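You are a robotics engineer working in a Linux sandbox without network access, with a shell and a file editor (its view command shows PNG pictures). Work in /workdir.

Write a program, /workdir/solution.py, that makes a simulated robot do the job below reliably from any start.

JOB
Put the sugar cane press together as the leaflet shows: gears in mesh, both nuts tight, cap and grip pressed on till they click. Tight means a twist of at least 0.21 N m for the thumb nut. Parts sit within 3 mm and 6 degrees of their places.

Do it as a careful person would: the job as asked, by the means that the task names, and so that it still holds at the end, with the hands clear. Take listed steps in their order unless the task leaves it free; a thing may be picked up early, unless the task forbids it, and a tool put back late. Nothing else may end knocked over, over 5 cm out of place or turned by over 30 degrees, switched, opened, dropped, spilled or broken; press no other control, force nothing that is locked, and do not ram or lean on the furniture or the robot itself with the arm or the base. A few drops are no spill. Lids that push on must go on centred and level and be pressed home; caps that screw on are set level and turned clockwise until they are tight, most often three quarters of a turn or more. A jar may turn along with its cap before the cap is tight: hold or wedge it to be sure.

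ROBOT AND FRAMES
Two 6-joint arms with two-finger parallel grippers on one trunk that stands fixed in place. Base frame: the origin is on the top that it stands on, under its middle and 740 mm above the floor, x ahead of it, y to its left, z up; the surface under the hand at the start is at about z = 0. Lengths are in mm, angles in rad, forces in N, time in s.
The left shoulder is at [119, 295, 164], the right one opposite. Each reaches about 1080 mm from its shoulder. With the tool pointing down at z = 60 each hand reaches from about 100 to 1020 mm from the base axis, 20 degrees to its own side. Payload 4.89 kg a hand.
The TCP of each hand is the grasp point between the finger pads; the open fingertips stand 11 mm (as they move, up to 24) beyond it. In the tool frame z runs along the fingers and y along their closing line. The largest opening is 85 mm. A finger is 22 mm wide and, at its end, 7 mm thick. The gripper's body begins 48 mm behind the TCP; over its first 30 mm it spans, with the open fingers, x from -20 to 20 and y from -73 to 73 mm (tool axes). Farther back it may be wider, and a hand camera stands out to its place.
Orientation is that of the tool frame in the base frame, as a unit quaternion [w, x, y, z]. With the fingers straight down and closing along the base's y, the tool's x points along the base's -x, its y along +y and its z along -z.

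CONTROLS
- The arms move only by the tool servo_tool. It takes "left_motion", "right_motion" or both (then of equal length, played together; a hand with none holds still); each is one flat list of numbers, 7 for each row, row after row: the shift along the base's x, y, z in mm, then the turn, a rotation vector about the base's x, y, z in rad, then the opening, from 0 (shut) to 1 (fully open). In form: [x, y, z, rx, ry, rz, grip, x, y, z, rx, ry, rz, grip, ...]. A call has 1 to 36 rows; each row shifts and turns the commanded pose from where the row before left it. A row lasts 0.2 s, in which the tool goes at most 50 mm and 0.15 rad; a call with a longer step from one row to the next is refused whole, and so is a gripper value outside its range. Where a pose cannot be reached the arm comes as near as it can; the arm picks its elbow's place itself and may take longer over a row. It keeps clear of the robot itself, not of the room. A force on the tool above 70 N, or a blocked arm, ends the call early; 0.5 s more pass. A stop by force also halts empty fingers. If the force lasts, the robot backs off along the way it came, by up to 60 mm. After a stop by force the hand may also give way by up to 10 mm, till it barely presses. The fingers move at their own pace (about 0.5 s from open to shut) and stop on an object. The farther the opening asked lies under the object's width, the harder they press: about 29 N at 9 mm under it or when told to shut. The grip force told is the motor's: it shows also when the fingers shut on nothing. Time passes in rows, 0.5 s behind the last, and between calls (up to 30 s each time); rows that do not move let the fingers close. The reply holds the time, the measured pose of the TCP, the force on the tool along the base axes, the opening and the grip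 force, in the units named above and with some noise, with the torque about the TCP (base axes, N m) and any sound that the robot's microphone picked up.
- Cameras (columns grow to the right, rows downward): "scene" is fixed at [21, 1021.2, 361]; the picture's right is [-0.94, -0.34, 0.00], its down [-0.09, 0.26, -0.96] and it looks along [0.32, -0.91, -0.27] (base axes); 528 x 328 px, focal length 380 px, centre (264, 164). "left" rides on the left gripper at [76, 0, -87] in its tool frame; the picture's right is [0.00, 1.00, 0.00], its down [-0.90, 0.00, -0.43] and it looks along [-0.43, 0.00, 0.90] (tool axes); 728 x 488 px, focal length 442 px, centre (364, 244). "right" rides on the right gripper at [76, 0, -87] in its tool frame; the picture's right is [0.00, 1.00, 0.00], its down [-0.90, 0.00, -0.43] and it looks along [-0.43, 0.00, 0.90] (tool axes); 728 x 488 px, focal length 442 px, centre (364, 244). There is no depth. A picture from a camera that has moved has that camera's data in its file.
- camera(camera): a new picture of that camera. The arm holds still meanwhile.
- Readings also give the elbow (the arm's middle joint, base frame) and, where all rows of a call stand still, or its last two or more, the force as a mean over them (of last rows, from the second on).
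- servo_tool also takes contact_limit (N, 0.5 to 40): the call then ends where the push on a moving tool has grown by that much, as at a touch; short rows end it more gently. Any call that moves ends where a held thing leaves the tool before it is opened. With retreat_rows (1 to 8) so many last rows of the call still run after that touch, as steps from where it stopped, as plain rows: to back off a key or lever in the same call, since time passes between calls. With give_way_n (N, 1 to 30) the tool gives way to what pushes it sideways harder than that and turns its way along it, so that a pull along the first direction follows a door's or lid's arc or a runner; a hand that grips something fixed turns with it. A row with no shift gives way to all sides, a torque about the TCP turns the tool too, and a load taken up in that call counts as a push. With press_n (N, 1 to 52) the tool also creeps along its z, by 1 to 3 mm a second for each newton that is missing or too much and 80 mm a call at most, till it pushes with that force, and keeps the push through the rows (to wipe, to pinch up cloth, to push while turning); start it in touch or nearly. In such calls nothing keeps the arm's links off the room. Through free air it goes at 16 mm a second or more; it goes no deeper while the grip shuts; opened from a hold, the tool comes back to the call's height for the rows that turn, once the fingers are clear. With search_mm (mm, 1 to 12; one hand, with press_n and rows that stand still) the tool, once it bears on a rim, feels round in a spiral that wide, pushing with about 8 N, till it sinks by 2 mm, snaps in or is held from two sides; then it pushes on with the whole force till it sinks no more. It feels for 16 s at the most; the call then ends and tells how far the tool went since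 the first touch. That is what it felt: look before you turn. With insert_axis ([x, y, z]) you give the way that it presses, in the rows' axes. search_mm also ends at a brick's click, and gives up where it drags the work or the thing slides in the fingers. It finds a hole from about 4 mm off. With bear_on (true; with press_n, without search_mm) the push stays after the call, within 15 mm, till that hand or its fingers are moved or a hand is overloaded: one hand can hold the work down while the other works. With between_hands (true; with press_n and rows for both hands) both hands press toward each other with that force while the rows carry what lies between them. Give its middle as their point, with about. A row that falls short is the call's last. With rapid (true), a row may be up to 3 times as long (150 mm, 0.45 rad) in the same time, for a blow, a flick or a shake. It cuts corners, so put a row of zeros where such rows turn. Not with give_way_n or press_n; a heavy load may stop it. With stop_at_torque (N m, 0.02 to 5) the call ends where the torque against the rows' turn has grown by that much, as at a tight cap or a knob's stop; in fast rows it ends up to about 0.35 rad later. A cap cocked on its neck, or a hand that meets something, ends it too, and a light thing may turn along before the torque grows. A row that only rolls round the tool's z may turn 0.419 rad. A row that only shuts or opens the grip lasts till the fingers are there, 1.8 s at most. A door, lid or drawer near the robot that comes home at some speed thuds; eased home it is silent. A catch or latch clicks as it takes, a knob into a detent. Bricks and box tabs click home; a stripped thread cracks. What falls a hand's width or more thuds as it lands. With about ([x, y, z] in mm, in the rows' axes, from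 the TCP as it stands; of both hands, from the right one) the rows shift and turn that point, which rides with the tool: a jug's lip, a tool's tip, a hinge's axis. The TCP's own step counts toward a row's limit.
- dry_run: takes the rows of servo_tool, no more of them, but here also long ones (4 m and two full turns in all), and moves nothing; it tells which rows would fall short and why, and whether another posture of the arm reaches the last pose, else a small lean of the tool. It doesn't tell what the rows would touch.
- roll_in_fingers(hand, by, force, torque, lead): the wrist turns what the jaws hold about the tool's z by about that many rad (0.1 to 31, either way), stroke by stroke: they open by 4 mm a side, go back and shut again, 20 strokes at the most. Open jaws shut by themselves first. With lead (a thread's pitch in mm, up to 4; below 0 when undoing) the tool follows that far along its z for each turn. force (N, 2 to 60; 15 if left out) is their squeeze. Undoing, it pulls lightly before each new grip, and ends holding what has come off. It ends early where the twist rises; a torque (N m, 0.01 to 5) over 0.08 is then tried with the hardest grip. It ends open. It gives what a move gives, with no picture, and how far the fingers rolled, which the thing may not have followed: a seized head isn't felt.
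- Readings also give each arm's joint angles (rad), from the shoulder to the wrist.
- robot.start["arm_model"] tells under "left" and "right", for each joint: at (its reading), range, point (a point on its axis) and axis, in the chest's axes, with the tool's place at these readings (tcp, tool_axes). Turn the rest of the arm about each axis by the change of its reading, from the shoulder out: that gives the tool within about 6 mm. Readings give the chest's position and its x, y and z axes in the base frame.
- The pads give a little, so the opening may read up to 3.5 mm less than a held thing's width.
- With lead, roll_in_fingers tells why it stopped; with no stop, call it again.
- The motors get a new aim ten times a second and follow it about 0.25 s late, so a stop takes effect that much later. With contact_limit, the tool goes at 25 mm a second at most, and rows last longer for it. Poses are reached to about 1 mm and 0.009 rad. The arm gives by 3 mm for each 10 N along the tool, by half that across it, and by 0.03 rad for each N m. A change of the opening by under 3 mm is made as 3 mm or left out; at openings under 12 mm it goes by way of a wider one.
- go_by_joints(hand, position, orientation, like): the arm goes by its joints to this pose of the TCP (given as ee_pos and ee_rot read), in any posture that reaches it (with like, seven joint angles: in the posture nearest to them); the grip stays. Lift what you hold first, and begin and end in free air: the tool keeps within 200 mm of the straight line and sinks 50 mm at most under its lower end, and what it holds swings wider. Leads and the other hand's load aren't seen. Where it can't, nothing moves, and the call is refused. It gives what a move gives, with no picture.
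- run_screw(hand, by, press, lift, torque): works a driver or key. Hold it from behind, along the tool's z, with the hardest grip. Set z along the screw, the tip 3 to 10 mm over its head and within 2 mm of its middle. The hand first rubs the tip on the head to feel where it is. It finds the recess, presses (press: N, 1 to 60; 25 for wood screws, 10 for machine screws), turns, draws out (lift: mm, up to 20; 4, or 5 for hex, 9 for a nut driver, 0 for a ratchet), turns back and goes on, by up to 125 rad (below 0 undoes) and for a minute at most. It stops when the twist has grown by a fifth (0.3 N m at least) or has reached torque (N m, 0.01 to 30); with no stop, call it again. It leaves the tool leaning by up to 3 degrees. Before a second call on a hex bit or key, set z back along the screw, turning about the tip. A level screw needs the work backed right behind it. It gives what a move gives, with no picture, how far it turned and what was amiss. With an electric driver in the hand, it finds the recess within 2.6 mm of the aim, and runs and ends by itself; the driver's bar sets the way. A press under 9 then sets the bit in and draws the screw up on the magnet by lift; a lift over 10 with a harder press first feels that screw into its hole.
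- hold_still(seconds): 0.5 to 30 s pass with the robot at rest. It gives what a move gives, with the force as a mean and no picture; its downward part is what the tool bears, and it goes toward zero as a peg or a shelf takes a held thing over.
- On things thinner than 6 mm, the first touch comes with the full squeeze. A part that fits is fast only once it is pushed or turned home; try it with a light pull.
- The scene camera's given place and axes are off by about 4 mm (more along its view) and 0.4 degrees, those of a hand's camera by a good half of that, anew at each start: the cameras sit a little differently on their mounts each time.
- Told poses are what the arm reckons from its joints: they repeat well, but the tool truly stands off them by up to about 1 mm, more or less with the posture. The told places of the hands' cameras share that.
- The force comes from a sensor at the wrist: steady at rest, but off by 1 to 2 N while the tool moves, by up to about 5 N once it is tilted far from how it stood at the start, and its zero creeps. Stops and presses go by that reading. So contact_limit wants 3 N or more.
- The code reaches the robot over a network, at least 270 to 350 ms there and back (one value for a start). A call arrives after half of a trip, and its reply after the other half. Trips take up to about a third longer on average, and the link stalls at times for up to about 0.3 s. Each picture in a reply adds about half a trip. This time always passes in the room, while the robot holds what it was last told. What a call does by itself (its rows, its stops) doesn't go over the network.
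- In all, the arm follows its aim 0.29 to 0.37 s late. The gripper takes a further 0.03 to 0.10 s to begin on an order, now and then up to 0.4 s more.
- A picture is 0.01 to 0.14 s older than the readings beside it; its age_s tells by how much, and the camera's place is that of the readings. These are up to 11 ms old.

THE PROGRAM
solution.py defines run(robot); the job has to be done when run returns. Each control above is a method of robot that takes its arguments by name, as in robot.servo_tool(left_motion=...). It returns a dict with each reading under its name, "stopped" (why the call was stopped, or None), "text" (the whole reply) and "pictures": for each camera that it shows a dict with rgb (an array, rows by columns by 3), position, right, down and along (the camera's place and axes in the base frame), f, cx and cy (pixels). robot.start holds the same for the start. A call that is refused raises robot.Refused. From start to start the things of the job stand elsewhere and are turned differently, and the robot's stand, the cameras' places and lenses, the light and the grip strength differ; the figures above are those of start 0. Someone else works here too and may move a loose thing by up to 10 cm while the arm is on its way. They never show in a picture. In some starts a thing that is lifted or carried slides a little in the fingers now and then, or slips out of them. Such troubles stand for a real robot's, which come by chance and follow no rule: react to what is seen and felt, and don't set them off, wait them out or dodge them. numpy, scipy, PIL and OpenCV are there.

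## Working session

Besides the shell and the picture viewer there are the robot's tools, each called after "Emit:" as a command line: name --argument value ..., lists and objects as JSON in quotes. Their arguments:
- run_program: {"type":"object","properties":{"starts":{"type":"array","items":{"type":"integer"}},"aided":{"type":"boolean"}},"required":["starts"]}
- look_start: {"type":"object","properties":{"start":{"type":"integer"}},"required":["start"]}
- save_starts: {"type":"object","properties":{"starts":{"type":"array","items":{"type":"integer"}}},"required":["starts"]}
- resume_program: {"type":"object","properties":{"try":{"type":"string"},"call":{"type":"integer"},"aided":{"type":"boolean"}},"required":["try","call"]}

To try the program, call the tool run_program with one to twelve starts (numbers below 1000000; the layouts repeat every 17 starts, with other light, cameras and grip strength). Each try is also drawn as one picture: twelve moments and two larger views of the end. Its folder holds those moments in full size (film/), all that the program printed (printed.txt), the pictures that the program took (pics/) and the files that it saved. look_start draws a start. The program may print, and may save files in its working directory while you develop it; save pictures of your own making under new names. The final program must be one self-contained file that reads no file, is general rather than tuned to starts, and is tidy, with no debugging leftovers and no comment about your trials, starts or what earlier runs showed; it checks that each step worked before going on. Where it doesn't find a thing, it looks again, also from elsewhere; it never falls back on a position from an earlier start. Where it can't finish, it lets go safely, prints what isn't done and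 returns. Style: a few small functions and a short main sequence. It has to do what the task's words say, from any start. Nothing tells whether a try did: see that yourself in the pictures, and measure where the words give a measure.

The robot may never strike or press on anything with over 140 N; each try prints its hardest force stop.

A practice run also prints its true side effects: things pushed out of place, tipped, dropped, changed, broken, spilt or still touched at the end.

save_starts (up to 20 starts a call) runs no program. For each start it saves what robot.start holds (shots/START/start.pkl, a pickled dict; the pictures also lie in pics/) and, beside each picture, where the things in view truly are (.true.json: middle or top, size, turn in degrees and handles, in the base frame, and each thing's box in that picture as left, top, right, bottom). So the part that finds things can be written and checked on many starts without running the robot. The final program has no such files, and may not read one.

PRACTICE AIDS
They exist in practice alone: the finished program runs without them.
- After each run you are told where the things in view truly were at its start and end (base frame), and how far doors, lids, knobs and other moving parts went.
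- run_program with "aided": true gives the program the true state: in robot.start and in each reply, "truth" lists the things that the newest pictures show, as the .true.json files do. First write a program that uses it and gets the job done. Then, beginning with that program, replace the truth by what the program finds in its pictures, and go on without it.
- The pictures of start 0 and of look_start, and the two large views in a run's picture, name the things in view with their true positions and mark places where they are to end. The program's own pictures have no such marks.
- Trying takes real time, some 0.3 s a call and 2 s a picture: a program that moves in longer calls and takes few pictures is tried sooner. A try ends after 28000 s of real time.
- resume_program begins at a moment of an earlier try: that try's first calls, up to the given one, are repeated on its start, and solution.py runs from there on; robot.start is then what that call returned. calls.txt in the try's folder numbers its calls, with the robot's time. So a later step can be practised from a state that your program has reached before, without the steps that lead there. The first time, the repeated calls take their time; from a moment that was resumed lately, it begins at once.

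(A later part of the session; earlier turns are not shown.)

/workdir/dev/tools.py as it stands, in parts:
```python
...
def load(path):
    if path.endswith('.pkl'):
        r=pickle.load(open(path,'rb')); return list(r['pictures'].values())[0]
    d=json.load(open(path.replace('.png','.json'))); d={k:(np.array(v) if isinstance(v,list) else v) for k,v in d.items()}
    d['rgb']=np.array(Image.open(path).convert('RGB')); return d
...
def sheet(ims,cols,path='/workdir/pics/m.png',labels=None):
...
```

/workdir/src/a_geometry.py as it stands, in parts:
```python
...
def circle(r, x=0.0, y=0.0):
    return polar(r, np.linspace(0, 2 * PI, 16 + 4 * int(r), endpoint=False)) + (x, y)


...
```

```bash
cd /workdir; cat src/a_geometry.py src/b_parts.py
```

```text
"""Assemble the sugar cane press in the order of its leaflet.

Lengths are in mm and angles in rad; a pose is a 4 x 4 matrix in the robot's base frame.
"""
from dataclasses import dataclass
from functools import cached_property, lru_cache

import cv2
import numpy as np
from scipy.optimize import least_squares
from scipy.spatial import cKDTree
from scipy.spatial.transform import Rotation

X, Y, Z = np.eye(3)
PI = np.pi


class Trouble(Exception):
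    """A step did not work; it may be tried again."""


# ---------------------------------------------------------------- geometry

def unit(v):
    return v / np.linalg.norm(v, axis=-1, keepdims=True)


def pose(position=(0, 0, 0), turn=(0, 0, 0)):
    T = np.eye(4)
    T[:3, :3] = turn if np.ndim(turn) == 2 else Rotation.from_rotvec(turn).as_matrix()
    T[:3, 3] = position
    return T


def at(x=0.0, y=0.0, z=0.0, yaw=0.0):
    return pose((x, y, z), yaw * Z)


def inverse(T):
    return pose(-T[:3, 3] @ T[:3, :3], T[:3, :3].T)


def apply(T, points):
    return np.asarray(points, float) @ T[:3, :3].T + T[:3, 3]


def yaw_of(T, axis=0):
    return np.arctan2(T[1, axis], T[0, axis])


def wrap(angle, period=2 * PI):
    return (angle + period / 2) % period - period / 2


def turn_between(A, B):
    return Rotation.from_matrix(B[:3, :3] @ A[:3, :3].T).as_rotvec()


def gap(A, B):
    return np.linalg.norm(A[:3, 3] - B[:3, 3])


def polar(radius, angle):
    return np.c_[radius * np.cos(angle), radius * np.sin(angle)]


def circle(r, x=0.0, y=0.0):
    return polar(r, np.linspace(0, 2 * PI, 16 + 4 * int(r), endpoint=False)) + (x, y)


def hexagon(across_flats):
    return polar(across_flats / np.sqrt(3), PI / 6 + np.arange(6) * PI / 3)


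def box(x0, x1, y0, y1):
    return np.array([(x0, y0), (x1, y0), (x1, y1), (x0, y1)], float)


class Prism:
    """A star-shaped, counter-clockwise outline drawn out from z0 to z1; a bore if it is hollow."""

    def __init__(self, outline, z0, z1, hollow=False):
        self.z0, self.z1, self.hollow = z0, z1, hollow
        sides = np.roll(outline, -1, 0) - outline
        counts = np.ceil(np.linalg.norm(sides, axis=1) / 2).astype(int)
        self.rim = np.vstack([a + np.outer(np.arange(n) + 0.5, d / n) for a, d, n in zip(outline, sides, counts)])
        self.along = np.repeat(unit(sides), counts, axis=0)
        self.outward = self.along[:, ::-1] * ((-1, 1) if hollow else (1, -1))
        self.corners, self.normals = outline, unit(sides)[:, ::-1] * (1, -1)
        self.middle = outline.mean(0)
        self.radius = np.linalg.norm(outline - self.middle, axis=1).max()
        self.bearings = np.arctan2(*(outline - self.middle).T[::-1])

    def holds(self, points):
        flat = points[:, :2] - self.middle
        near = (points[:, 2] > self.z0) & (points[:, 2] < self.z1) & (np.abs(flat).max(1) < self.radius)
        order = np.argsort(self.bearings)
        side = order[np.searchsorted(self.bearings[order], np.arctan2(*flat[near].T[::-1])) - 1]
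        near[near] = ((points[near, :2] - self.corners[side]) * self.normals[side]).sum(1) < 0
        return near

    def outline_from(self, eye):
        """Points and directions of the upright edges that bound it as seen from eye."""
        facing = ((eye[:2] - self.corners) * self.normals).sum(1) > 0
        heights = np.arange(self.z0 + 1, self.z1 - 0.5, 2.0)
        corners = [] if self.hollow else self.corners[facing != np.roll(facing, 1)]
        points = np.array([(*c, z) for c in corners for z in heights]).reshape(-1, 3)
        return points, np.tile(Z, (len(points), 1))


def bore(outline, z0, z1):
    return Prism(outline, z0, z1, hollow=True)


class Shape:
    """The solid model of a kind of part, standing on z = 0 as it does in the press."""

    def __init__(self, colour, period, *prisms):
        self.colour, self.period, self.prisms = colour, period, prisms
        self.height = max(p.z1 for p in prisms)
        points, along = [], []
        for p in prisms:
            for z, up in ((p.z0, -0.3), (p.z1, 0.3)):
                probes = [self.holds(np.c_[p.rim + side * p.outward, np.full(len(p.rim), z + rise)])
                          for side, rise in ((-0.3, -up), (-0.3, up), (0.3, -up))]
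                sharp = probes[0] & ~probes[1] & ~probes[2]
                points.append(np.c_[p.rim, np.full(len(p.rim), z)][sharp])
                along.append(np.c_[p.along, np.zeros(len(p.rim))][sharp])
        self.rims, self.along = np.vstack(points), np.vstack(along)
        skin = np.vstack([np.c_[p.rim, np.full(len(p.rim), z)] for p in prisms if not p.hollow
                          for z in np.linspace(p.z0, p.z1, 2 + int(p.z1 - p.z0) // 5)])
        self.skin = skin[np.unique(np.round(skin / 4), axis=0, return_index=True)[1]]
        self.low, self.high = skin.min(0), skin.max(0)
        self.middle = (self.low + self.high) / 2

    def holds(self, points):
        solid = np.zeros(len(points), bool)
        for p in self.prisms:
            solid = solid & ~p.holds(points) if p.hollow else solid | p.holds(points)
        return solid

    def hides(self, points, eye):
        """Which of the points it hides from eye, all in its own frame."""
        steps = np.r_[0.8, 1.5, 2.5, np.arange(4, 240, 3.0)]
        rays = (points[:, None] + steps[:, None] * unit(eye - points)[:, None]).reshape(-1, 3)
        near = ((rays > self.low) & (rays < self.high)).all(1)
        near[near] = self.holds(rays[near])
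        return near.reshape(len(points), len(steps)).any(1)

    def edges_from(self, eye):
        """Points and directions of the edges that can be seen from eye."""
        upright = [p.outline_from(eye) for p in self.prisms]
        points = np.vstack([self.rims] + [u[0] for u in upright])
        along = np.vstack([self.along] + [u[1] for u in upright])
        aside = unit(np.cross(along, eye - points))
        seen = ~self.hides(points + 0.3 * aside, eye) | ~self.hides(points - 0.3 * aside, eye)
        return points[seen], along[seen]


# ---------------------------------------------------------------- the parts

AXES = (-48.0, 0.0, 48.0)       # roller axes along the base
RODS = (-118.0, 118.0)          # tie rods along the base
POCKETS = (-75.0, 0.0, 75.0)    # holes along the roller holder
THROW = 103.0                   # from the crank's hub to its pin


def gear_outline():
    radii, flanks = np.array([19, 23.3, 27.3, 27.3, 23.3, 19]), np.array([-2.9, -2.4, -1, 1, 2.4, 2.9])
    return polar(np.tile(radii, 12), (np.arange(12)[:, None] * PI / 6 + flanks / radii).ravel())


def crank_outline():
    return np.vstack([polar(15, np.linspace(1.54, 2 * PI - 1.54, 20)),
                      polar(12, np.linspace(-1.54, 1.54, 16)) + (THROW, 0)])


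def roller(hex_top, *stub):
    return Shape("grey", PI / 3, Prism(circle(7), 0, 12), Prism(circle(22.8), 12, 83), Prism(circle(21.6), 83, 84),
                 Prism(circle(7), 84, 100), Prism(hexagon(10.4), 100, hex_top - 1),
                 Prism(hexagon(8.3), hex_top - 1, hex_top), *stub)


SHAPES = {
    "base": Shape("red", PI, Prism(box(-138.5, 138.5, -35.5, 35.5), 0, 29.3),
                  *[p for x in AXES for p in (Prism(circle(11.5, x), 29, 44.3), bore(circle(7.5, x), 30, 45))],
                  *[Prism(circle(4, x), 29, 144) for x in RODS]),
    "holder": Shape("wood", PI, Prism(box(-110, 110, -32, 32), 0, 20), *[bore(circle(7.6, x), 2, 20) for x in POCKETS]),
    "rack": Shape("wood", 2 * PI, Prism(box(-110, 110, -28, 28), 0, 8),
                  *[Prism(box(x - 4.5, x + 4.5, -21, 21), 8, 17) for x in (-85, -35)]),
    "pan": Shape("grey", 2 * PI, Prism(box(-88, 88, -29.2, 29.2), 0, 14.5), Prism(box(-13, 13, -62, -27), 0, 11.5),
                 bore(box(-85.5, 85.5, -26.7, 26.7), 2, 15), bore(box(-10.5, 10.5, -63, -26), 2, 15),
                 *[bore(circle(12.8, x), 0, 2) for x in AXES]),
    "side roller": roller(116),
    "drive roller": roller(125, Prism(circle(4), 125, 133), Prism(circle(3.2), 133, 134)),
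    "spacer": Shape("grey", 0, Prism(circle(10), 0, 89), bore(circle(5.6), 0, 89)),
    "plate": Shape("red", PI, Prism(box(-135, 135, -25, 25), 0, 10),
                   *[bore(circle(10.8, x), 0, 10) for x in AXES], *[bore(circle(4.6, x), 0, 10) for x in RODS]),
    "bushing": Shape("brass", 0, Prism(circle(10.1), 0, 10), Prism(circle(14.5), 10, 14), bore(circle(7.7), 0, 14)),
    "washer": Shape("grey", 0, Prism(circle(12), 0, 2), bore(circle(4.7), 0, 2)),
    "nut": Shape("black", 0, Prism(circle(13.8), 0, 13), Prism(circle(13.1), 13, 14), bore(circle(4.3), 0, 14)),
    "gear": Shape("grey", PI / 3, Prism(gear_outline(), 0, 14), bore(hexagon(11.3), 0, 14)),
    "crank": Shape("red", 2 * PI, Prism(crank_outline(), 0, 10), Prism(circle(4.8, THROW), 10, 40),
                   bore(hexagon(11.3), 0, 10)),
    "cap": Shape("black", 0, Prism(circle(10.3), 0, 13), Prism(circle(7.5), 13, 16), bore(circle(4.3), 0, 10)),
    "grip": Shape("wood", 0, Prism(circle(12.5), 0, 59), Prism(circle(9.5), 59, 62), bore(circle(5.4), 0, 31)),
}


def resting(kind, tilt=0.0, height=0.0):
    """The pose in which a part rests, tilted about its y, with its middle over the origin."""
    shape, T = SHAPES[kind], pose(turn=tilt * Y)
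    return pose((*-apply(T, shape.middle)[:2], height - apply(T, shape.skin)[:, 2].min())) @ T


@dataclass(eq=False)
class Thing:
    kind: str
    pose: np.ndarray

    @property
    def shape(self):
        return SHAPES[self.kind]

    @property
    def middle(self):
        return apply(self.pose, self.shape.middle)

    @property
    def skin(self):
        return apply(self.pose, self.shape.skin)

    @property
    def upright(self):
        return self.pose[2, 2] > 0.98


@lru_cache(maxsize=None)
def hand_boxes(opening):
    """The hand as rows of x0, x1, y0, y1, z0, z1 in the tool frame: fingers first, then what is behind them."""
    h, tip = opening / 2, tip_reach(opening)
    finger = [(-11, 11, h, h + 7.5, tip - 6, tip), (-11.5, 11.5, h, h + 14, tip - 42, tip - 6),
              (-19, 19, h, min(h + 38, 74), -49, tip - 42)]
    mirrored = [(x0, x1, -y1, -y0, z0, z1) for x0, x1, y0, y1, z0, z1 in finger]
    return np.array(finger + mirrored + [(-19, 19, -74, 74, -100, -49), (-57, 0, -19, 19, -122, -82),
                                         (0, 101, -15, 15, -128, -82)])


@lru_cache(maxsize=None)
def finger_shape(opening):
    return Shape("black", 0, *[Prism(box(*b[:4]), *b[4:]) for b in hand_boxes(opening)[:6]])


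def tip_reach(opening):
    """How far the fingertips stand beyond the TCP."""
    return np.sqrt(57.05 ** 2 - (opening / 2 - 5) ** 2) - 32.5
```

```bash
cd /workdir; cat src/c_vision.py; cat dev/offline.py dev/d1.py
```

```text
# ---------------------------------------------------------------- seeing

def ramp(value, zero, one):
    return np.clip((value - zero) / (one - zero), 0, 1)


class View:
    """One picture of a hand's camera."""

    def __init__(self, picture, hand):
        self.hand, self.opening = hand, round(hand.opening)
        self.focal, self.centre = picture["f"], np.array([picture["cx"], picture["cy"]]) - 0.5
        axes = np.column_stack([picture[axis] for axis in ("right", "down", "along")])
        self.told = pose(picture["position"], Rotation.from_matrix(axes).as_matrix())
        self.image = cv2.GaussianBlur(picture["rgb"].astype(np.float32), (0, 0), 0.8)
        self.size = np.array(self.image.shape[1::-1])

    @property
    def camera(self):
        return self.told @ self.hand.correction

    @property
    def tool(self):
        return self.told @ inverse(self.hand.mount)

    def project(self, points, camera=None):
        seen = apply(inverse(self.camera if camera is None else camera), points)
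        return self.centre + self.focal * seen[..., :2] / np.maximum(seen[..., 2:], 1)

    def shows(self, pixels):
        return ((pixels > 3) & (pixels < self.size - 4)).all(-1)

    @cached_property
    def colours(self):
        """How surely each pixel has each of the parts' colours, judged against the blue of the table."""
        red, green, blue = np.moveaxis(np.log(self.image + 8), 2, 0)
        table = blue - red > np.percentile(blue - red, 75)
        a, b, light = (v - np.median(v[table]) for v in (red - green, blue - green, green))
        grey = np.maximum(ramp(a - b, 0.14, 0.26), ramp(light, 0.35, 0.5)) * ramp(a - b, 0.85, 0.55)
        maps = {"red": ramp(a + b, 0.25, 0.55), "wood": ramp(a - b, 0.6, 0.9) * ramp(abs(a + b + 0.03), 0.4, 0.2),
                "brass": ramp(b, -0.15, -0.35) * ramp(a + b, 0.0, -0.15), "grey": grey,
                "black": grey * ramp(light, 0.1, -0.25), "paper": grey * ramp(light, -0.3, 0.0)}
        return {name: np.uint8(255 * sure) for name, sure in maps.items()}

    @cached_property
    def open_ground(self):
        """Where the fingers don't cover the picture."""
        mask = np.full(self.image.shape[:2], 255, np.uint8)
        for b in hand_boxes(self.opening)[:6]:
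            corners = np.array(np.meshgrid(b[:2], b[2:4], b[4:])).reshape(3, -1).T
            cv2.fillConvexPoly(mask, cv2.convexHull(np.int32(self.project(apply(self.tool, corners)))), 0)
        return cv2.erode(mask, np.ones((25, 25), np.uint8))

    @cached_property
    def edge_maps(self):
        """How clearly an edge runs through each pixel, for eight directions of its normal."""
        smooth = cv2.GaussianBlur(np.log(self.image + 30), (0, 0), 0.7)
        du, dv = (cv2.Sobel(smooth, cv2.CV_32F, *d, scale=1 / 8) for d in ((1, 0), (0, 1)))
        slopes = [np.linalg.norm(np.float32(c) * du + np.float32(s) * dv, axis=2)
                  for c, s in polar(1, np.arange(8) * PI / 8)]
        excess = [np.maximum(slopes[k] - slopes[k - 4] - 0.004, 0) for k in range(8)]
        return np.array([np.uint8(255 * e / (e + 0.035)) for e in excess])

    def support(self, pixels, normals):
        u, v = np.moveaxis(np.clip(np.rint(pixels).astype(int), 0, self.size - 1), -1, 0)
        direction = np.rint(np.arctan2(normals[:, 1], normals[:, 0]) * 8 / PI).astype(int) % 8
        return self.edge_maps[direction, v, u] / 255

    def nearest_edges(self, pixels, normals, reach):
        """The edge found along each normal within reach, and a weight for it."""
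        offsets = np.arange(-reach - 1, reach + 1.1, 0.5)
        line = np.float32(pixels[:, None] + offsets[:, None] * normals[:, None])
        profile = cv2.remap(self.image, line[..., 0], line[..., 1], cv2.INTER_CUBIC, borderMode=cv2.BORDER_REPLICATE)
        slope = np.linalg.norm(profile[:, 2:] - profile[:, :-2], axis=2) / (profile.mean((1, 2))[:, None] + 30)
        before, here, after = slope[:, :-2], slope[:, 1:-1], slope[:, 2:]
        peaks = ((here >= after) & (here > before)) * here * np.exp(-0.5 * (offsets[2:-2] / reach) ** 2)
        best = np.arange(len(pixels)), peaks.argmax(1)
        fine = 0.25 * (before - after)[best] / np.minimum((before - 2 * here + after)[best], -1e-6)
        found = offsets[2:-2][best[1]] + np.clip(fine, -0.5, 0.5)
        return pixels + found[:, None] * normals, ramp(peaks[best], 0.015, 0.12)

    def edges_of(self, thing, others=()):
        """The edge points of a thing that this view should show, in its frame, and their normals in the picture."""
        eye = self.camera[:3, 3]
        local, along = thing.shape.edges_from(apply(inverse(thing.pose), eye))
        points = apply(thing.pose, local)
        seen = self.shows(self.project(points))
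        for shape, T in [(finger_shape(self.opening), self.tool)] + [(t.shape, t.pose) for t in others]:
            seen[seen] = ~shape.hides(apply(inverse(T), points[seen]), apply(inverse(T), eye))
        run = self.project(apply(thing.pose, local + 0.1 * along)) - self.project(points)
        return local[seen], unit(run[seen] + 1e-9)[:, ::-1] * (1, -1)


def neighbours(thing, others):
    return [t for t in others if t is not thing
            and np.linalg.norm(t.middle - thing.middle) < 90 + np.linalg.norm(t.shape.middle - t.shape.low)]


def evidence(thing, views, others=()):
    """For every edge point of the thing in these views, how clearly the edge is there."""
    sights = [(view, *view.edges_of(thing, others)) for view in views]
    return np.concatenate([[0]] + [view.support(view.project(apply(thing.pose, p)), n) for view, p, n in sights])


def sweep(thing, views, frame, shift, turn, others=()):
    """The pose with the clearest edges among shifts in the frame's xy plane and turns about its z."""
    step = 1.5 * min(np.linalg.norm(v.camera[:3, 3] - thing.middle) / v.focal for v in views)
    line = np.linspace(-shift, shift, 2 * int(shift / step) + 1) * (shift >= step)
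    shifts = np.array(np.meshgrid(line, line)).reshape(2, -1).T @ frame[:3, :2].T
    arm = np.linalg.norm(apply(inverse(frame), thing.skin)[:, :2], axis=1).max()
    count = min(int(turn * arm / step / 1.5), 8)
    best = -np.inf, thing.pose
    for angle in np.linspace(-turn, turn, 2 * count + 1) * (count > 0):
        turned = Thing(thing.kind, frame @ at(yaw=angle) @ inverse(frame) @ thing.pose)
        total, number = np.zeros(len(shifts)), 1
        for view in views:
            points, normals = view.edges_of(turned, others)
            some = slice(None, None, 1 + len(points) // 300)
            pixels = view.project(apply(turned.pose, points[some]) + shifts[:, None])
            total, number = total + view.support(pixels, normals[some]).sum(1), number + len(points[some])
        best = max(best, (total.max() / number, pose(shifts[total.argmax()]) @ turned.pose), key=lambda b: b[0])
    return best[1]


def align(thing, views, frame, doubt, others=(), reaches=(3, 2, 1.5)):
    """Pull a thing's edges onto those of the pictures.

    doubt tells how far it may shift along and turn about the frame's axes; six more numbers free the camera too.
    Returns the thing's pose and the camera's change.
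    """
    doubt = np.r_[doubt, np.zeros(12 - len(doubt))]
    free, back = doubt > 0, inverse(frame) @ thing.pose

    def poses(scaled):
        change = np.zeros(12)
        change[free] = scaled * doubt[free]
        return frame @ pose(change[:3], change[3:6]) @ back, pose(change[6:9], change[9:])

    def misfit(scaled):
        T, camera = poses(scaled)
        return np.concatenate([0.5 * scaled] + [w * ((v.project(apply(T, p), v.camera @ camera) - found) * n).sum(1)
                                                for v, p, n, found, w in matches])

    scaled = np.zeros(free.sum())
    for reach in reaches:
        T, camera = poses(scaled)
        sights = [(view, *view.edges_of(Thing(thing.kind, T), others)) for view in views]
        matches = [(v, p, n, *v.nearest_edges(v.project(apply(T, p), v.camera @ camera), n, reach))
                   for v, p, n in sights if len(p)]
        scaled = least_squares(misfit, scaled, loss="soft_l1", f_scale=reach / 6, max_nfev=12).x
    return poses(scaled)


def locate(thing, views, others=(), shift=0.0, turn=0.0, rise=0.0):
    """Fit a thing that rests on something level. Returns it at its better pose, and how clearly it is there."""
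    others = neighbours(thing, others)
    turn = turn if thing.shape.period or not thing.upright else 0.0
    found = Thing(thing.kind, sweep(thing, views, pose(thing.middle), shift, turn, others))
    found.pose = align(found, views, pose(found.middle), (3, 3, rise, 0, 0, 0.1 * (turn > 0)), others)[0]
    return found, evidence(found, views, others).mean()


def best_views(views, point, count=3):
    """The views that show a point from nearest."""
    def shown(view):
        pixel = view.project(point)
        return view.shows(pixel) and view.open_ground[int(pixel[1]), int(pixel[0])]

    return sorted(filter(shown, views), key=lambda v: np.linalg.norm(v.camera[:3, 3] - point))[:count]


CELL = 2.0
GROUND = np.stack(np.meshgrid(np.arange(0, 900, CELL), np.arange(-760, 800, CELL), indexing="ij"), -1)


def overhead(views, colour, height):
    """A map of the table that tells where the views agree on a colour at this height."""
    points = np.dstack([GROUND, np.full(GROUND.shape[:2], height)])
    total, weights = 0.0, 1e-6
    for view in views:
        pixels = np.float32(view.project(points))
        weight = cv2.remap(view.open_ground, pixels, None, cv2.INTER_NEAREST) * unit(points - view.camera[:3, 3])[..., 2] ** 4
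        total, weights = total + weight * cv2.remap(view.colours[colour], pixels, None, cv2.INTER_LINEAR), weights + weight
    return np.float32(total / weights / 255)


def footprint(kind, rest):
    """The height of a resting part's widest cut, and that cut less its surroundings as a filter."""
    shape = SHAPES[kind]
    skin = apply(rest, shape.skin)
    half = int(np.linalg.norm(skin[:, :2], axis=1).max() / CELL) + 6
    grid = (np.indices((2 * half + 1,) * 2).reshape(2, -1).T - half) * CELL
    heights = np.arange(skin[:, 2].max() - 0.7, skin[:, 2].min(), -1.0)
    cuts = np.array([shape.holds(apply(inverse(rest), np.c_[grid, np.full(len(grid), z)])) for z in heights])
    widest = np.argmax(cuts.sum(1) >= 0.93 * cuts.sum(1).max())
    cut = np.float32(cuts[widest].reshape(2 * half + 1, -1))
    ring = cv2.dilate(cut, cv2.getStructuringElement(cv2.MORPH_ELLIPSE, (7, 7))) - cut
    return heights[widest], cut / cut.sum() - ring / ring.sum()


def blobs(kind, rest, views, count):
    """Up to count likely places of a part at rest like this, each with how well its colour fills them."""
    height, mask = footprint(kind, rest)
    chart = overhead(views, SHAPES[kind].colour, height)
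    period = SHAPES[kind].period if abs(rest[2, 2]) > 0.9 else 2 * PI
    yaws = np.arange(0, period, 5 / len(mask)) if period > 2 else [0.0]
    scores, turns = np.zeros_like(chart), np.zeros_like(chart)
    for yaw in yaws:
        spin = cv2.getRotationMatrix2D((len(mask) // 2,) * 2, np.degrees(yaw), 1)
        score = cv2.filter2D(chart, -1, cv2.warpAffine(mask, spin, mask.shape))
        turns[score > scores], scores = yaw, np.maximum(score, scores)
    peaks = np.argwhere((scores > 0.25) & (scores == cv2.dilate(scores, np.ones((15, 15)))))
    peaks = sorted(map(tuple, peaks), key=lambda p: -scores[p])[:count]
    return [(Thing(kind, at(*GROUND[p], 0, turns[p]) @ rest), scores[p]) for p in peaks]


def overlaps(thing, others):
    """Whether a thing would stand inside one of the others."""
    for other in neighbours(thing, others):
        for a, b in ((thing, other), (other, thing)):
            inside = apply(inverse(b.pose), np.vstack([a.skin, a.middle]))
            if ((inside > b.shape.low + 1) & (inside < b.shape.high - 1)).all(1).mean() > 0.25 and b.kind != "rack":
                return True
    return False


def find(kind, rests, views, known, count=1):
    """The count clearest parts of a kind that are none of the known things."""
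    rated = []
    for thing, filled in (blob for rest in rests for blob in blobs(kind, rest, views, count + 6)):
        near = best_views(views, thing.middle)
        if near and not overlaps(thing, known):
            turn = thing.shape.period / 2 if kind == "gear" else 0.0 if thing.upright and thing.shape.period < 2 else 0.06
            thing, clear = locate(thing, near, known, shift=5, turn=turn)
            rated.append((filled * clear, thing))
    found = []
    for rating, thing in sorted(rated, key=lambda r: -r[0]):
        if rating > 0.1 and len(found) < count and not overlaps(thing, found):
            found.append(thing)
    find.rated = rated
    return found
import sys; sys.path.insert(0,'/workdir/dev')
from tools import *
import time
for f in ('a_geometry','b_parts','c_vision'): exec(open(f'/workdir/src/{f}.py').read())
np.set_printoptions(precision=2,suppress=True,linewidth=170)
class H:
    def __init__(s): s.opening=85; s.correction=np.eye(4); s.mount=pose((75.6,0,-86.6),np.array([[0,1,0],[-.9031,0,-.4295],[-.4295,0,.9031]]).T)
def draw(view,things,size=330,others=(),pad=14,label=''):
    uv=np.vstack([view.project(apply(t.pose,view.edges_of(t,[o for o in others if o is not t])[0])) for t in things]+[view.project(things[0].middle)[None]])
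    lo=np.clip(uv.min(0)-pad,0,view.size-20).astype(int); hi=np.maximum((uv.max(0)+pad).astype(int),lo+20)
    crop=np.uint8(np.clip(view.image[lo[1]:hi[1],lo[0]:hi[0]],0,255)); k=min(size/max(crop.shape[:2]),6)
    im=cv2.resize(crop,None,fx=k,fy=k,interpolation=cv2.INTER_CUBIC)
    for u in uv: cv2.circle(im,tuple(np.round(((u-lo+.5)*k-.5)*16).astype(int)),11,(0,255,0),-1,cv2.LINE_AA,4)
    if label: cv2.putText(im,label,(3,12),0,.42,(255,255,0),1)
    return im
exec(open('/workdir/dev/offline.py').read())
for s in (0,1,2):
    S=pickle.load(open(f'/workdir/runs/009_start{s}/survey.pkl','rb')); hs={'left':H(),'right':H()}
    views=[View(v['pic'],hs[v['hand']]) for v in S]
    known=[]; t0=time.time()
    for kind,rests,n in [('base',[(0,0)],1),('plate',[(0,0)],1),('holder',[(0,0)],1),('rack',[(0,0)],1),('pan',[(0,0)],1),('crank',[(0,0)],1),('side roller',[(0,0),(PI/2,0)],3),('gear',[(0,0)],3),('spacer',[(0,8)],2),('washer',[(0,17)],2),('grip',[(PI/2,0)],1),('bushing',[(0,0)],3),('nut',[(0,0)],2),('cap',[(0,0)],1)]:
        t=time.time(); f=find(kind,[resting(kind,*r) for r in rests],views,known,n); known+=f
        print(s,kind,round(time.time()-t,1),[(np.round(x.middle).astype(int).tolist(),round(np.degrees(yaw_of(x.pose,0 if x.upright else 2)))) for x in f],np.array(sorted([r for r,_ in find.rated])[::-1][:n+2]))
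    print(time.time()-t0)
```

```bash
cd /workdir; cat dev/survey_prog.py; cat dev/tools.py
```

```text
import numpy as np, pickle, sys
from scipy.spatial.transform import Rotation
UP=np.array([0,0,1.]); SIDE={'left':1,'right':-1}
DOWN=np.diag([-1.,1,-1])
def unit(v): return v/np.linalg.norm(v)
def rot(v): return Rotation.from_rotvec(v).as_matrix()
def pose(p,R):
    T=np.eye(4); T[:3,:3]=R; T[:3,3]=p; return T
def lateral(hand,p,z):
    w=p-242*z-[60,420*SIDE[hand],0]
    a=np.arctan2(w[1],w[0])+SIDE[hand]*np.arcsin(min(1,134/np.hypot(w[0],w[1])))
    return np.array([-np.sin(a),np.cos(a),0])
def roll_axes(hand,p,z):
    n=lateral(hand,p,z); u=unit(np.cross(z,n)); return np.cross(u,z),u
def roll_of(hand,T):
    n,u=roll_axes(hand,T[:3,3],T[:3,2]); return np.arctan2(T[:3,1]@u,T[:3,1]@n)
def between(hand,A,B,s):
    p=A[:3,3]+s*(B[:3,3]-A[:3,3]); z=unit(A[:3,2]+s*(B[:3,2]-A[:3,2]))
    r=(1-s)*roll_of(hand,A)+s*roll_of(hand,B); n,u=roll_axes(hand,p,z)
    y=np.cos(r)*n+np.sin(r)*u
    return pose(p,np.c_[np.cross(y,z),y,z])
class Bot:
    def __init__(s,robot): s.r=robot; s.last=robot.start; s.g={'left':1.,'right':1.}
    def at(s,h):
        q=s.last[h+'_ee_rot']; return pose(s.last[h+'_ee_pos'],Rotation.from_quat(q,scalar_first=True).as_matrix())
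    def go(s,h,B):
        A=s.at(h); n=1
        while True:
            P=[between(h,A,B,k/n) for k in range(n+1)]
            rows=np.array([np.r_[b[:3,3]-a[:3,3],Rotation.from_matrix(b[:3,:3]@a[:3,:3].T).as_rotvec(),s.g[h]] for a,b in zip(P,P[1:])])
            if np.linalg.norm(rows[:,:3],axis=1).max()<48 and np.linalg.norm(rows[:,3:6],axis=1).max()<.145: break
            n+=1
        rows=np.r_[rows,[[0,0,0,0,0,0,s.g[h]]]]
        for k in range(0,len(rows),36): s.last=s.r.servo_tool(**{h+'_motion':rows[k:k+36].ravel().tolist()})
        print(h,np.round(B[:3,3]),np.round(s.at(h)[:3,3]-B[:3,3],1),s.last['stopped'],s.last[h+'_joint angles'],round(roll_of(h,s.at(h)),3))
def run(robot):
    sys.stdout=open('log.txt','w')
    b=Bot(robot); cam=np.array([76,0,-87.]); R=rot([0,.3,0])@DOWN
    out=[]
    park={h:pose([480,420*SIDE[h]-30*SIDE[h],400],DOWN) for h in SIDE}
    for h in SIDE:
        A=b.at(h); A[2,3]=400; b.go(h,A)
    for h in ('right','left') if b.at('right')[1,3]<-420+420-b.at('left')[1,3] else ('left','right'): b.go(h,park[h])
    for h in SIDE:
        for x,y in ((400,330),(250,290),(250,60),(400,60),(560,100),(560,380)):
            b.go(h,pose(np.array([x,y*SIDE[h],500])-R@cam,R))
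            r=robot.camera(camera=h); out.append(dict(hand=h,tool=b.at(h),pic=r['pictures'][h],truth=r.get('truth')))
        b.go(h,park[h])
    pickle.dump(out,open('survey.pkl','wb')); sys.stdout.flush()
import numpy as np, pickle, json, cv2, glob
from PIL import Image
def load(path):
    if path.endswith('.pkl'):
        r=pickle.load(open(path,'rb')); return list(r['pictures'].values())[0]
    d=json.load(open(path.replace('.png','.json'))); d={k:(np.array(v) if isinstance(v,list) else v) for k,v in d.items()}
    d['rgb']=np.array(Image.open(path).convert('RGB')); return d
def axes(p): return np.array([p['right'],p['down'],p['along']])
def proj(p,X):
    c=(np.asarray(X,float)-p['position'])@axes(p).T
    return np.stack([p['cx']+p['f']*c[...,0]/c[...,2],p['cy']+p['f']*c[...,1]/c[...,2]],-1)
def ray(p,u,v): return np.array([(u-p['cx'])/p['f'],(v-p['cy'])/p['f'],1])@axes(p)
def back(p,u,v,z):
    d=ray(p,u,v); return p['position']+d*(z-p['position'][2])/d[2]
def tri(obs):
    A=np.zeros((3,3)); b=np.zeros(3)
    for p,u,v in obs:
        d=ray(p,u,v); d/=np.linalg.norm(d); M=np.eye(3)-np.outer(d,d); A+=M; b+=M@p['position']
    return np.linalg.solve(A,b)
def plane(p,o,ex,ey,w,h,s=8,grid=5):
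    """picture of the plane through o with axes ex (right), ey (down), w x h mm, s px/mm"""
    a=(np.arange(int(w*s))+.5)/s-w/2; b=(np.arange(int(h*s))+.5)/s-h/2
    X=np.array(o,float)+a[None,:,None]*np.array(ex,float)+b[:,None,None]*np.array(ey,float)
    uv=(proj(p,X)-.5).astype(np.float32)
    im=cv2.remap(p['rgb'],uv[...,0],uv[...,1],cv2.INTER_CUBIC)
    if grid:
        ov=im.copy()
        for t in np.arange(-400,401,grid):
            x=int(round((t+w/2)*s)); y=int(round((t+h/2)*s)); c=(255,255,0) if t%(2*grid)==0 else (0,255,0)
            cv2.line(ov,(x,0),(x,im.shape[0]),c,1); cv2.line(ov,(0,y),(im.shape[1],y),c,1)
        im=cv2.addWeighted(im,.78,ov,.22,0)
        for t in np.arange(-400,401,2*grid):
            x=int(round((t+w/2)*s)); y=int(round((t+h/2)*s))
            cv2.putText(im,str(t),(x+1,10),0,.35,(255,255,0),1); cv2.putText(im,str(t),(0,y-1),0,.35,(255,255,0),1)
    return im
def top(p,c,w,h,s=8,yaw=0,grid=5):
    ca,sa=np.cos(yaw),np.sin(yaw)
    return plane(p,c,[-sa,ca,0],[ca,sa,0],w,h,s,grid)
def side(p,c,w,h,s=8,grid=5):
    d=np.array(c,float)-p['position']; d[2]=0; d/=np.linalg.norm(d)
    return plane(p,c,[d[1],-d[0],0],[0,0,-1],w,h,s,grid)
def sheet(ims,cols,path='/workdir/pics/m.png',labels=None):
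    H=max(i.shape[0] for i in ims); W=max(i.shape[1] for i in ims); rows=-(-len(ims)//cols)
    o=np.zeros((rows*H,cols*W,3),np.uint8)
    for k,i in enumerate(ims):
        if i.ndim==2: i=np.dstack([i]*3)
        o[(k//cols)*H:(k//cols)*H+i.shape[0],(k%cols)*W:(k%cols)*W+i.shape[1]]=i
        if labels: cv2.putText(o,str(labels[k]),((k%cols)*W+4,(k//cols)*H+H-6),0,.5,(255,255,0),1)
    Image.fromarray(o).save(path)
```

View /workdir/start0/pics/000_scene.png

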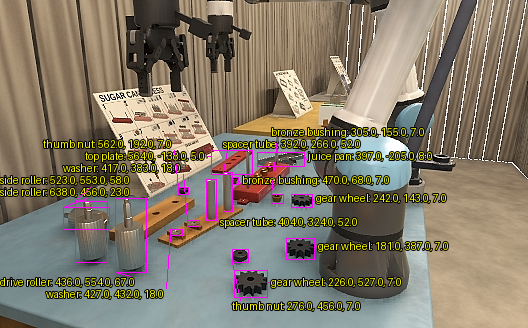

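```bash
cd /workdir; ls shots/0 shots/0/pics; python3 - <<'E'
import json,glob
for s in range(17):
    th={}
    for f in sorted(glob.glob(f'shots/{s}/pics/*.true.json')):
        d=json.load(open(f))
        d=d if isinstance(d,list) else d.get('things',d)
        if s==0 and 'scene' in f: print(json.dumps(d)[:2500])
E
ls pics runs/010_start0 runs/005_start0
```

```text
shots/0:
pics
start.pkl

shots/0/pics:
000_left.json
000_left.png
000_left.true.json
000_right.json
000_right.png
000_right.true.json
000_scene.json
000_scene.png
000_scene.true.json
[{"name": "juice pan", "centre": [397.0, -205.0, 8.0], "size": [176.0, 91.0, 15.0], "yaw": -117.0, "tilt": 0, "foot_top_z": [0.0, 15.0], "box": [257, 152, 304, 166]}, {"name": "side roller", "centre": [638.0, 456.0, 23.0], "size": [46.0, 46.0, 116.0], "yaw": 90.0, "tilt": 90, "foot_top_z": [-8.0, 53.0], "box": [63, 207, 109, 229]}, {"name": "drive roller", "centre": [436.0, 554.0, 67.0], "size": [46.0, 46.0, 134.0], "yaw": -92.0, "tilt": 0, "foot_top_z": [0.0, 134.0], "box": [115, 198, 146, 272]}, {"name": "side roller", "centre": [523.0, 553.0, 58.0], "size": [46.0, 46.0, 116.0], "yaw": 20.0, "tilt": 0, "foot_top_z": [0.0, 116.0], "box": [75, 201, 107, 262]}, {"name": "spacer tube", "centre": [404.0, 324.0, 52.0], "size": [20.0, 19.0, 89.0], "yaw": -102.0, "tilt": 0, "foot_top_z": [8.0, 97.0], "box": [206, 179, 216, 220]}, {"name": "washer", "centre": [427.0, 432.0, 18.0], "size": [24.0, 23.0, 2.0], "yaw": -102.0, "tilt": 0, "foot_top_z": [17.0, 19.0], "box": [170, 229, 182, 235]}, {"name": "spacer tube", "centre": [392.0, 266.0, 52.0], "size": [20.0, 19.0, 89.0], "yaw": -102.0, "tilt": 0, "foot_top_z": [8.0, 97.0], "box": [223, 172, 232, 211]}, {"name": "washer", "centre": [417.0, 383.0, 18.0], "size": [24.0, 23.0, 2.0],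 "yaw": -102.0, "tilt": 0, "foot_top_z": [17.0, 19.0], "box": [187, 220, 199, 226]}, {"name": "top plate", "centre": [564.0, -138.0, 5.0], "size": [270.0, 50.0, 10.0], "yaw": -86.0, "tilt": 0, "foot_top_z": [0.0, 10.0], "box": [211, 150, 252, 174]}, {"name": "bronze bushing", "centre": [470.0, 68.0, 7.0], "size": [29.0, 29.0, 14.0], "yaw": 144.0, "tilt": 0, "foot_top_z": [0.0, 14.0], "box": [231, 177, 238, 184]}, {"name": "gear wheel", "centre": [226.0, 527.0, 7.0], "size": [55.0, 55.0, 14.0], "yaw": 0.0, "tilt": 0, "foot_top_z": [0.0, 14.0], "box": [234, 270, 267, 297]}, {"name": "bronze bushing", "centre": [305.0, 155.0, 7.0], "size": [29.0, 29.0, 14.0], "yaw": 64.0, "tilt": 0, "foot_top_z": [0.0, 14.0], "box": [271, 194, 283, 203]}, {"name": "gear wheel", "centre": [181.0, 387.0, 7.0], "size": [55.0, 55.0, 14.0], "yaw": 120.0, "tilt": 0, "foot_top_z": [0.0, 14.0], "box": [286, 238, 314, 259]}, {"name": "gear wheel", "centre": [242.0, 143.0, 7.0], "size": [55.0, 55.0, 14.0], "yaw": 91.0, "tilt": 0, "foot_top_z": [0.0, 14.0], "box": [291, 194, 312, 207]}, {"name": "thumb nut", "centre": [276.0, 456.0, 7.0], "size": [28.0, 28.0, 14.0], "yaw": -33.0, "tilt": 0, "foot_top_z": [0.0, 14.0], "box": [232, 249, 248, 262]}, {"name": "thumb nut", 
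pics:
leaf.png
leaf0.png
leaf1.png
leaf2.png
leaf3.png
leaf4.png
leaf5.png
leaf6.png
leaf7.png
leaf8.png
leafall.png
m.png
m1.png
m2.png

runs/005_start0:
base_s.pkl
boss_s.pkl
boss_t.pkl
bush_s.pkl
bush_t.pkl
calls.txt
cap_s.pkl
cap_t.pkl
crank_s.pkl
crank_t.pkl
drive_s1.pkl
drive_s2.pkl
drive_t.pkl
film
film.png
gear_s.pkl
gear_t.pkl
grip_s.pkl
grip_s2.pkl
grip_t.pkl
holder_t.pkl
lying_t.pkl
nut_s.pkl
nut_t.pkl
pan_s.pkl
pan_s2.pkl
pan_t.pkl
pics
plate_t.pkl
printed.txt
rod_s.pkl
rod_t.pkl
side_t.pkl
solution.py
spacer_s.pkl
spacer_t.pkl
washer_s.pkl
washer_t.pkl

runs/010_start0:
calls.txt
film
film.png
hand.pkl
log.txt
pics
printed.txt
solution.py
```

```bash
cd /workdir; cat > dev/layouts.py <<'E'
import json,glob,numpy as np,pickle
import cv2
from PIL import Image
def things(s):
    th=[]
    for f in sorted(glob.glob(f'/workdir/shots/{s}/pics/*.true.json')):
        for t in json.load(open(f)):
            if not any(u['name']==t['name'] and np.linalg.norm(np.subtract(u.get('centre',u.get('top')),t.get('centre',t.get('top'))))<2 for u in th): th.append(t)
    return th
if __name__=='__main__':
    ims=[]
    for s in range(17):
        im=np.full((300,480,3),255,np.uint8)
        P=lambda x,y:(int(240-y/3),int(290-x/3))
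        for sg in (1,-1):
            cv2.circle(im,P(60,420*sg),25,(0,0,255),1); cv2.circle(im,P(60,420*sg),int(262/3),(200,200,255),1)
        for t in things(s):
            c=t.get('centre',t.get('top')); sz=t['size']; a=np.radians(t['yaw'])
            w,h=(sz[0],sz[1]) if t.get('tilt',0)<45 else (sz[2],sz[1])
            pts=[P(c[0]+u*w/2*np.cos(a)-v*h/2*np.sin(a),c[1]+u*w/2*np.sin(a)+v*h/2*np.cos(a)) for u,v in((1,1),(1,-1),(-1,-1),(-1,1))]
            cv2.polylines(im,[np.array(pts)],True,(200,0,0) if sz[2]>80 else (0,0,0),1)
            cv2.putText(im,t['name'].split()[-1][:3] if 'gear' not in t['name'] else 'gr',P(c[0],c[1]-10),0,.3,(0,120,0),1)
        cv2.putText(im,str(s),(3,14),0,.5,(0,0,0),1); cv2.rectangle(im,(0,0),(479,299),(100,100,100),1)
        ims.append(im)
    import sys; sys.path.insert(0,'/workdir/dev')
    from tools import sheet
    sheet(ims[:9],3,'/workdir/pics/m.png'); sheet(ims[9:],3,'/workdir/pics/m1.png')
E
python3 dev/layouts.py
```

```text
Traceback (most recent call last):
  File "/workdir/dev/layouts.py", line 17, in <module>
    for t in things(s):
             ~~~~~~^^^
  File "/workdir/dev/layouts.py", line 8, in things
    if not any(u['name']==t['name'] and np.linalg.norm(np.subtract(u.get('centre',u.get('top')),t.get('centre',t.get('top'))))<2 for u in th): th.append(t)
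           ~~~^^^^^^^^^^^^^^^^^^^^^^^^^^^^^^^^^^^^^^^^^^^^^^^^^^^^^^^^^^^^^^^^^^^^^^^^^^^^^^^^^^^^^^^^^^^^^^^^^^^^^^^^^^^^^^^^^^^^^^^^^^^^^^^
  File "/workdir/dev/layouts.py", line 8, in <genexpr>
    if not any(u['name']==t['name'] and np.linalg.norm(np.subtract(u.get('centre',u.get('top')),t.get('centre',t.get('top'))))<2 for u in th): th.append(t)
               ~^^^^^^^^
TypeError: string indices must be integers, not 'str'
```

View /workdir/pics/m.png

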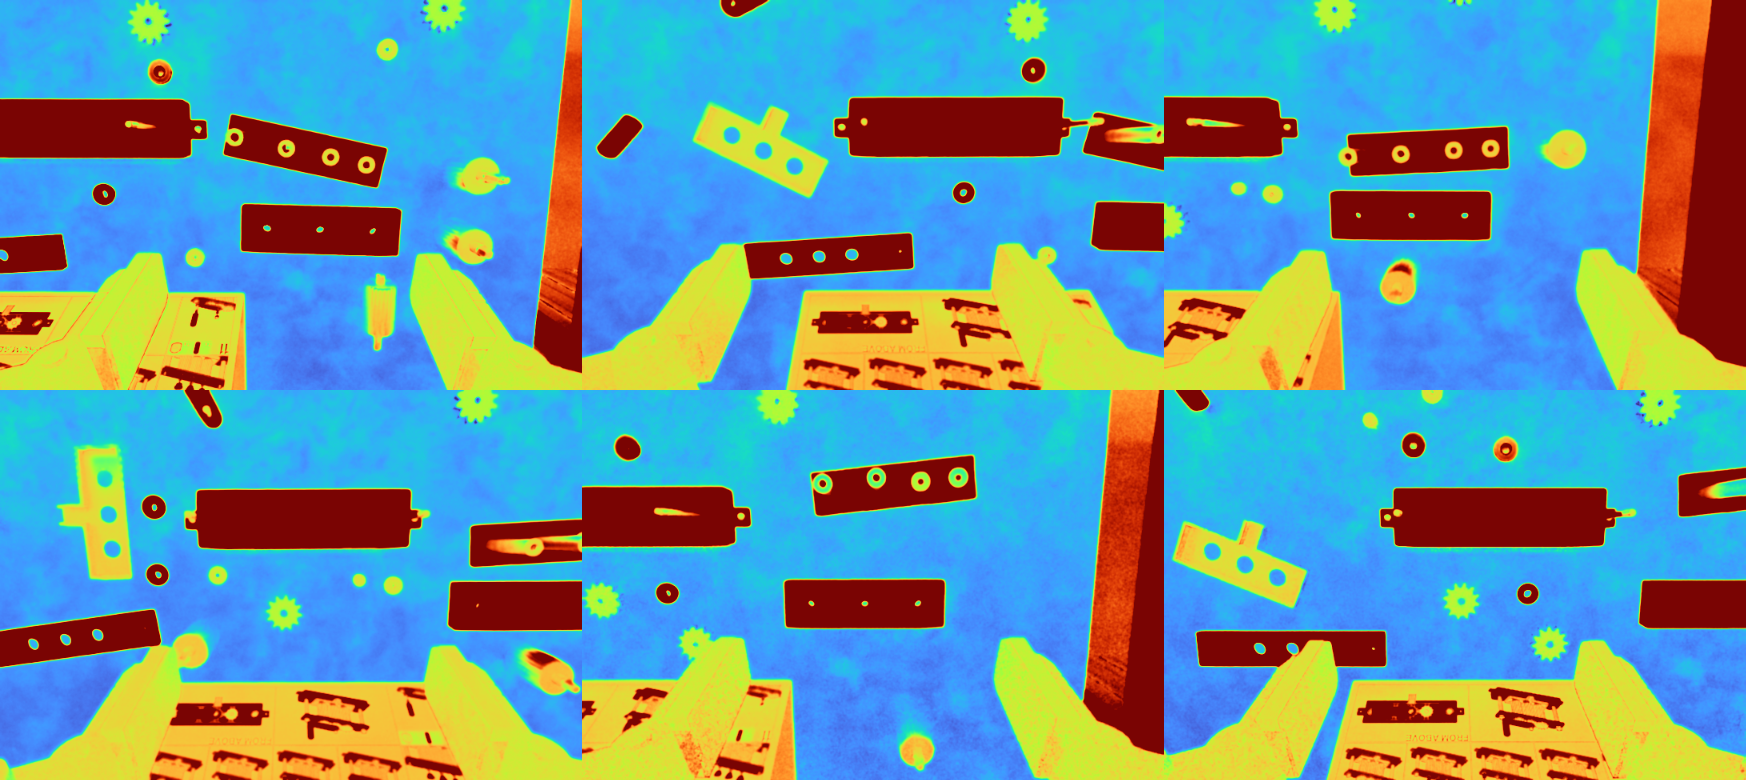

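View /workdir/pics/m1.png

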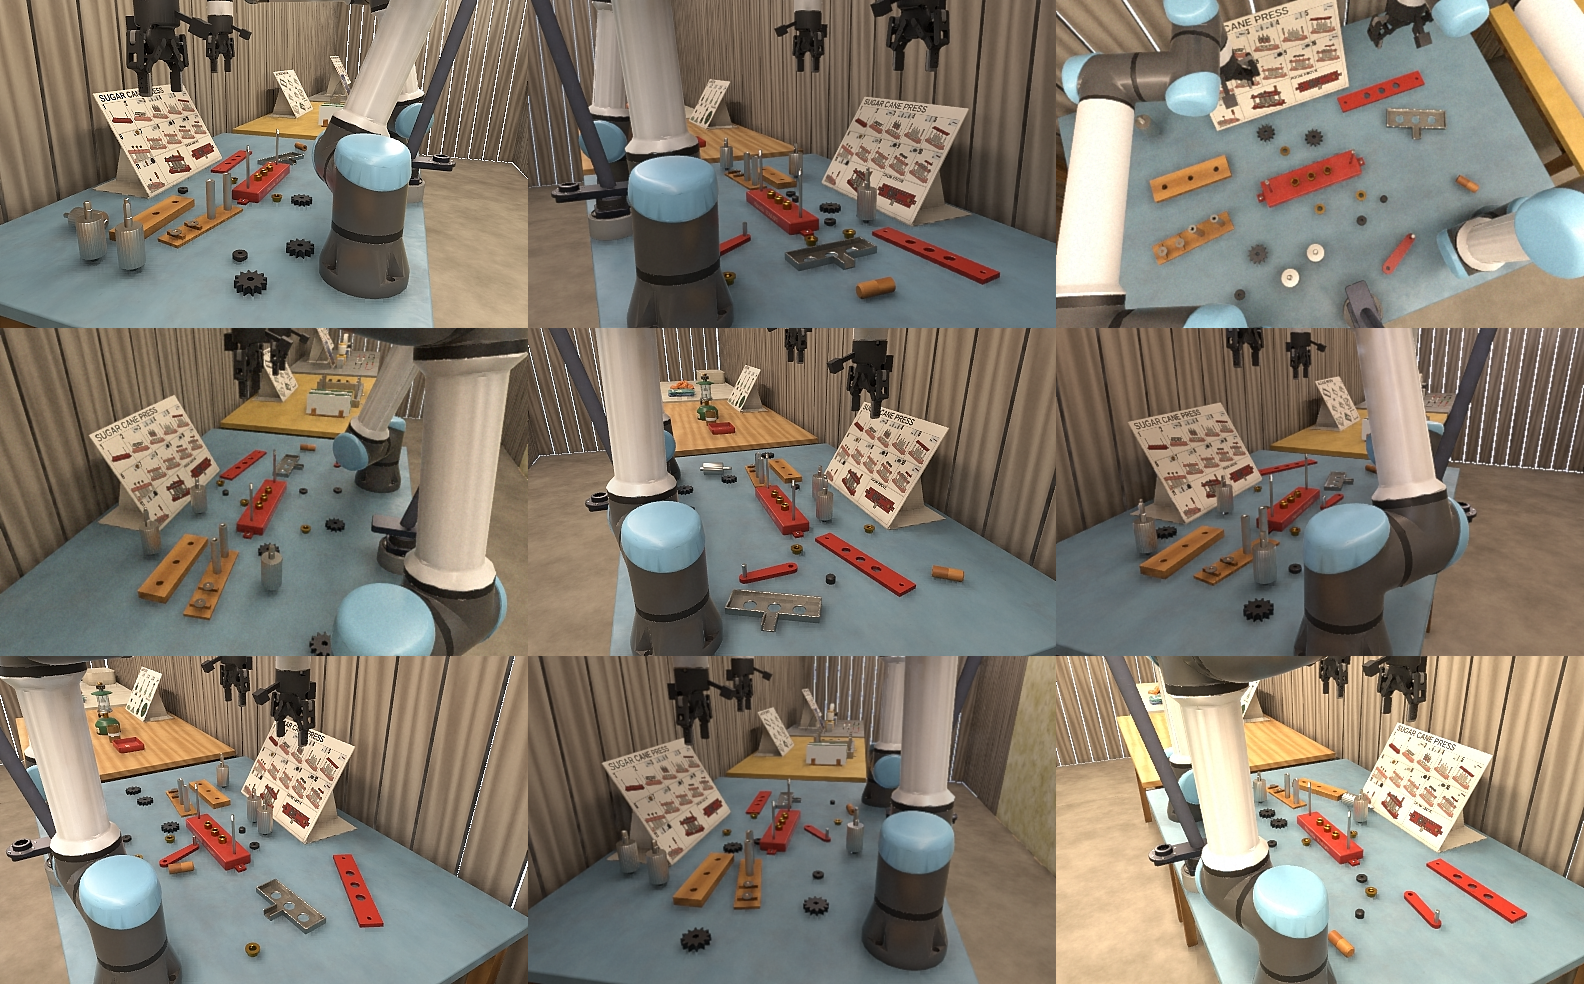

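```bash
cd /workdir; sed -i "s/for t in json.load(open(f)):/for t in json.load(open(f))['things']:/" dev/layouts.py; python3 -c "
import json; print(json.load(open('shots/0/pics/000_scene.true.json')).keys())"; python3 dev/layouts.py && python3 - <<'E'
import sys; sys.path.insert(0,'/workdir/dev')
from layouts import *
for s in range(17):
    th=things(s); print(s,len(th),[(t['name'][:9],int(t['centre'][0]),int(t['centre'][1])) for t in th if min(np.hypot(t['centre'][0]-60,t['centre'][1]-420*g) for g in (1,-1))<290])
E
```

```text
dict_keys(['time_s', 'things'])
0 16 [('gear whee', 226, 527), ('gear whee', 181, 387), ('thumb nut', 276, 456)]
1 16 [('bronze bu', 155, -338), ('press cra', 201, -196)]
2 16 [('drive rol', 142, 143), ('washer', 330, 445), ('washer', 335, 395), ('gear whee', 234, 208), ('press cra', 102, -151)]
3 16 [('gear whee', 134, 298), ('press cra', 180, -563)]
4 16 [('juice pan', 230, -415), ('side roll', 260, 384), ('gear whee', 291, 299), ('gear whee', 134, 249), ('press cra', 259, -292)]
5 16 [('juice pan', 329, -405), ('side roll', 268, 274), ('gear whee', 235, 365), ('thumb nut', 231, 211)]
6 16 [('gear whee', 276, 443), ('bronze bu', 266, -467), ('gear whee', 287, 329)]
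7 16 [('gear whee', 229, 344)]
8 16 [('side roll', 299, 398), ('gear whee', 282, 290), ('crank gri', 188, -363), ('shaft cap', 276, -294)]
9 16 [('side roll', 272, 528), ('spacer tu', 311, 297), ('washer', 306, 407), ('washer', 308, 357), ('gear whee', 219, 423), ('gear whee', 176, 293), ('press cra', 227, -462), ('crank gri', 174, -256)]
10 16 [('side roll', 323, 320), ('spacer tu', 323, 470), ('spacer tu', 330, 410), ('washer', 316, 529), ('bronze bu', 226, 399), ('gear whee', 240, 320), ('bronze bu', 247, 221)]
11 16 [('spacer tu', 326, 333), ('washer', 329, 443), ('washer', 328, 393), ('gear whee', 218, 440), ('bronze bu', 179, -210), ('press cra', 86, -171)]
12 16 [('drive rol', 180, 357), ('gear whee', 304, 380)]
13 16 [('gear whee', 170, 291), ('press cra', 164, -332)]
14 16 [('juice pan', 276, -371), ('top plate', 305, -566), ('gear whee', 158, 227)]
15 16 [('bronze bu', 174, -342), ('press cra', 285, -525), ('crank gri', 210, -266)]
16 16 [('gear whee', 277, 518), ('gear whee', 216, 232), ('gear whee', 215, 322), ('press cra', 218, -284)]
```

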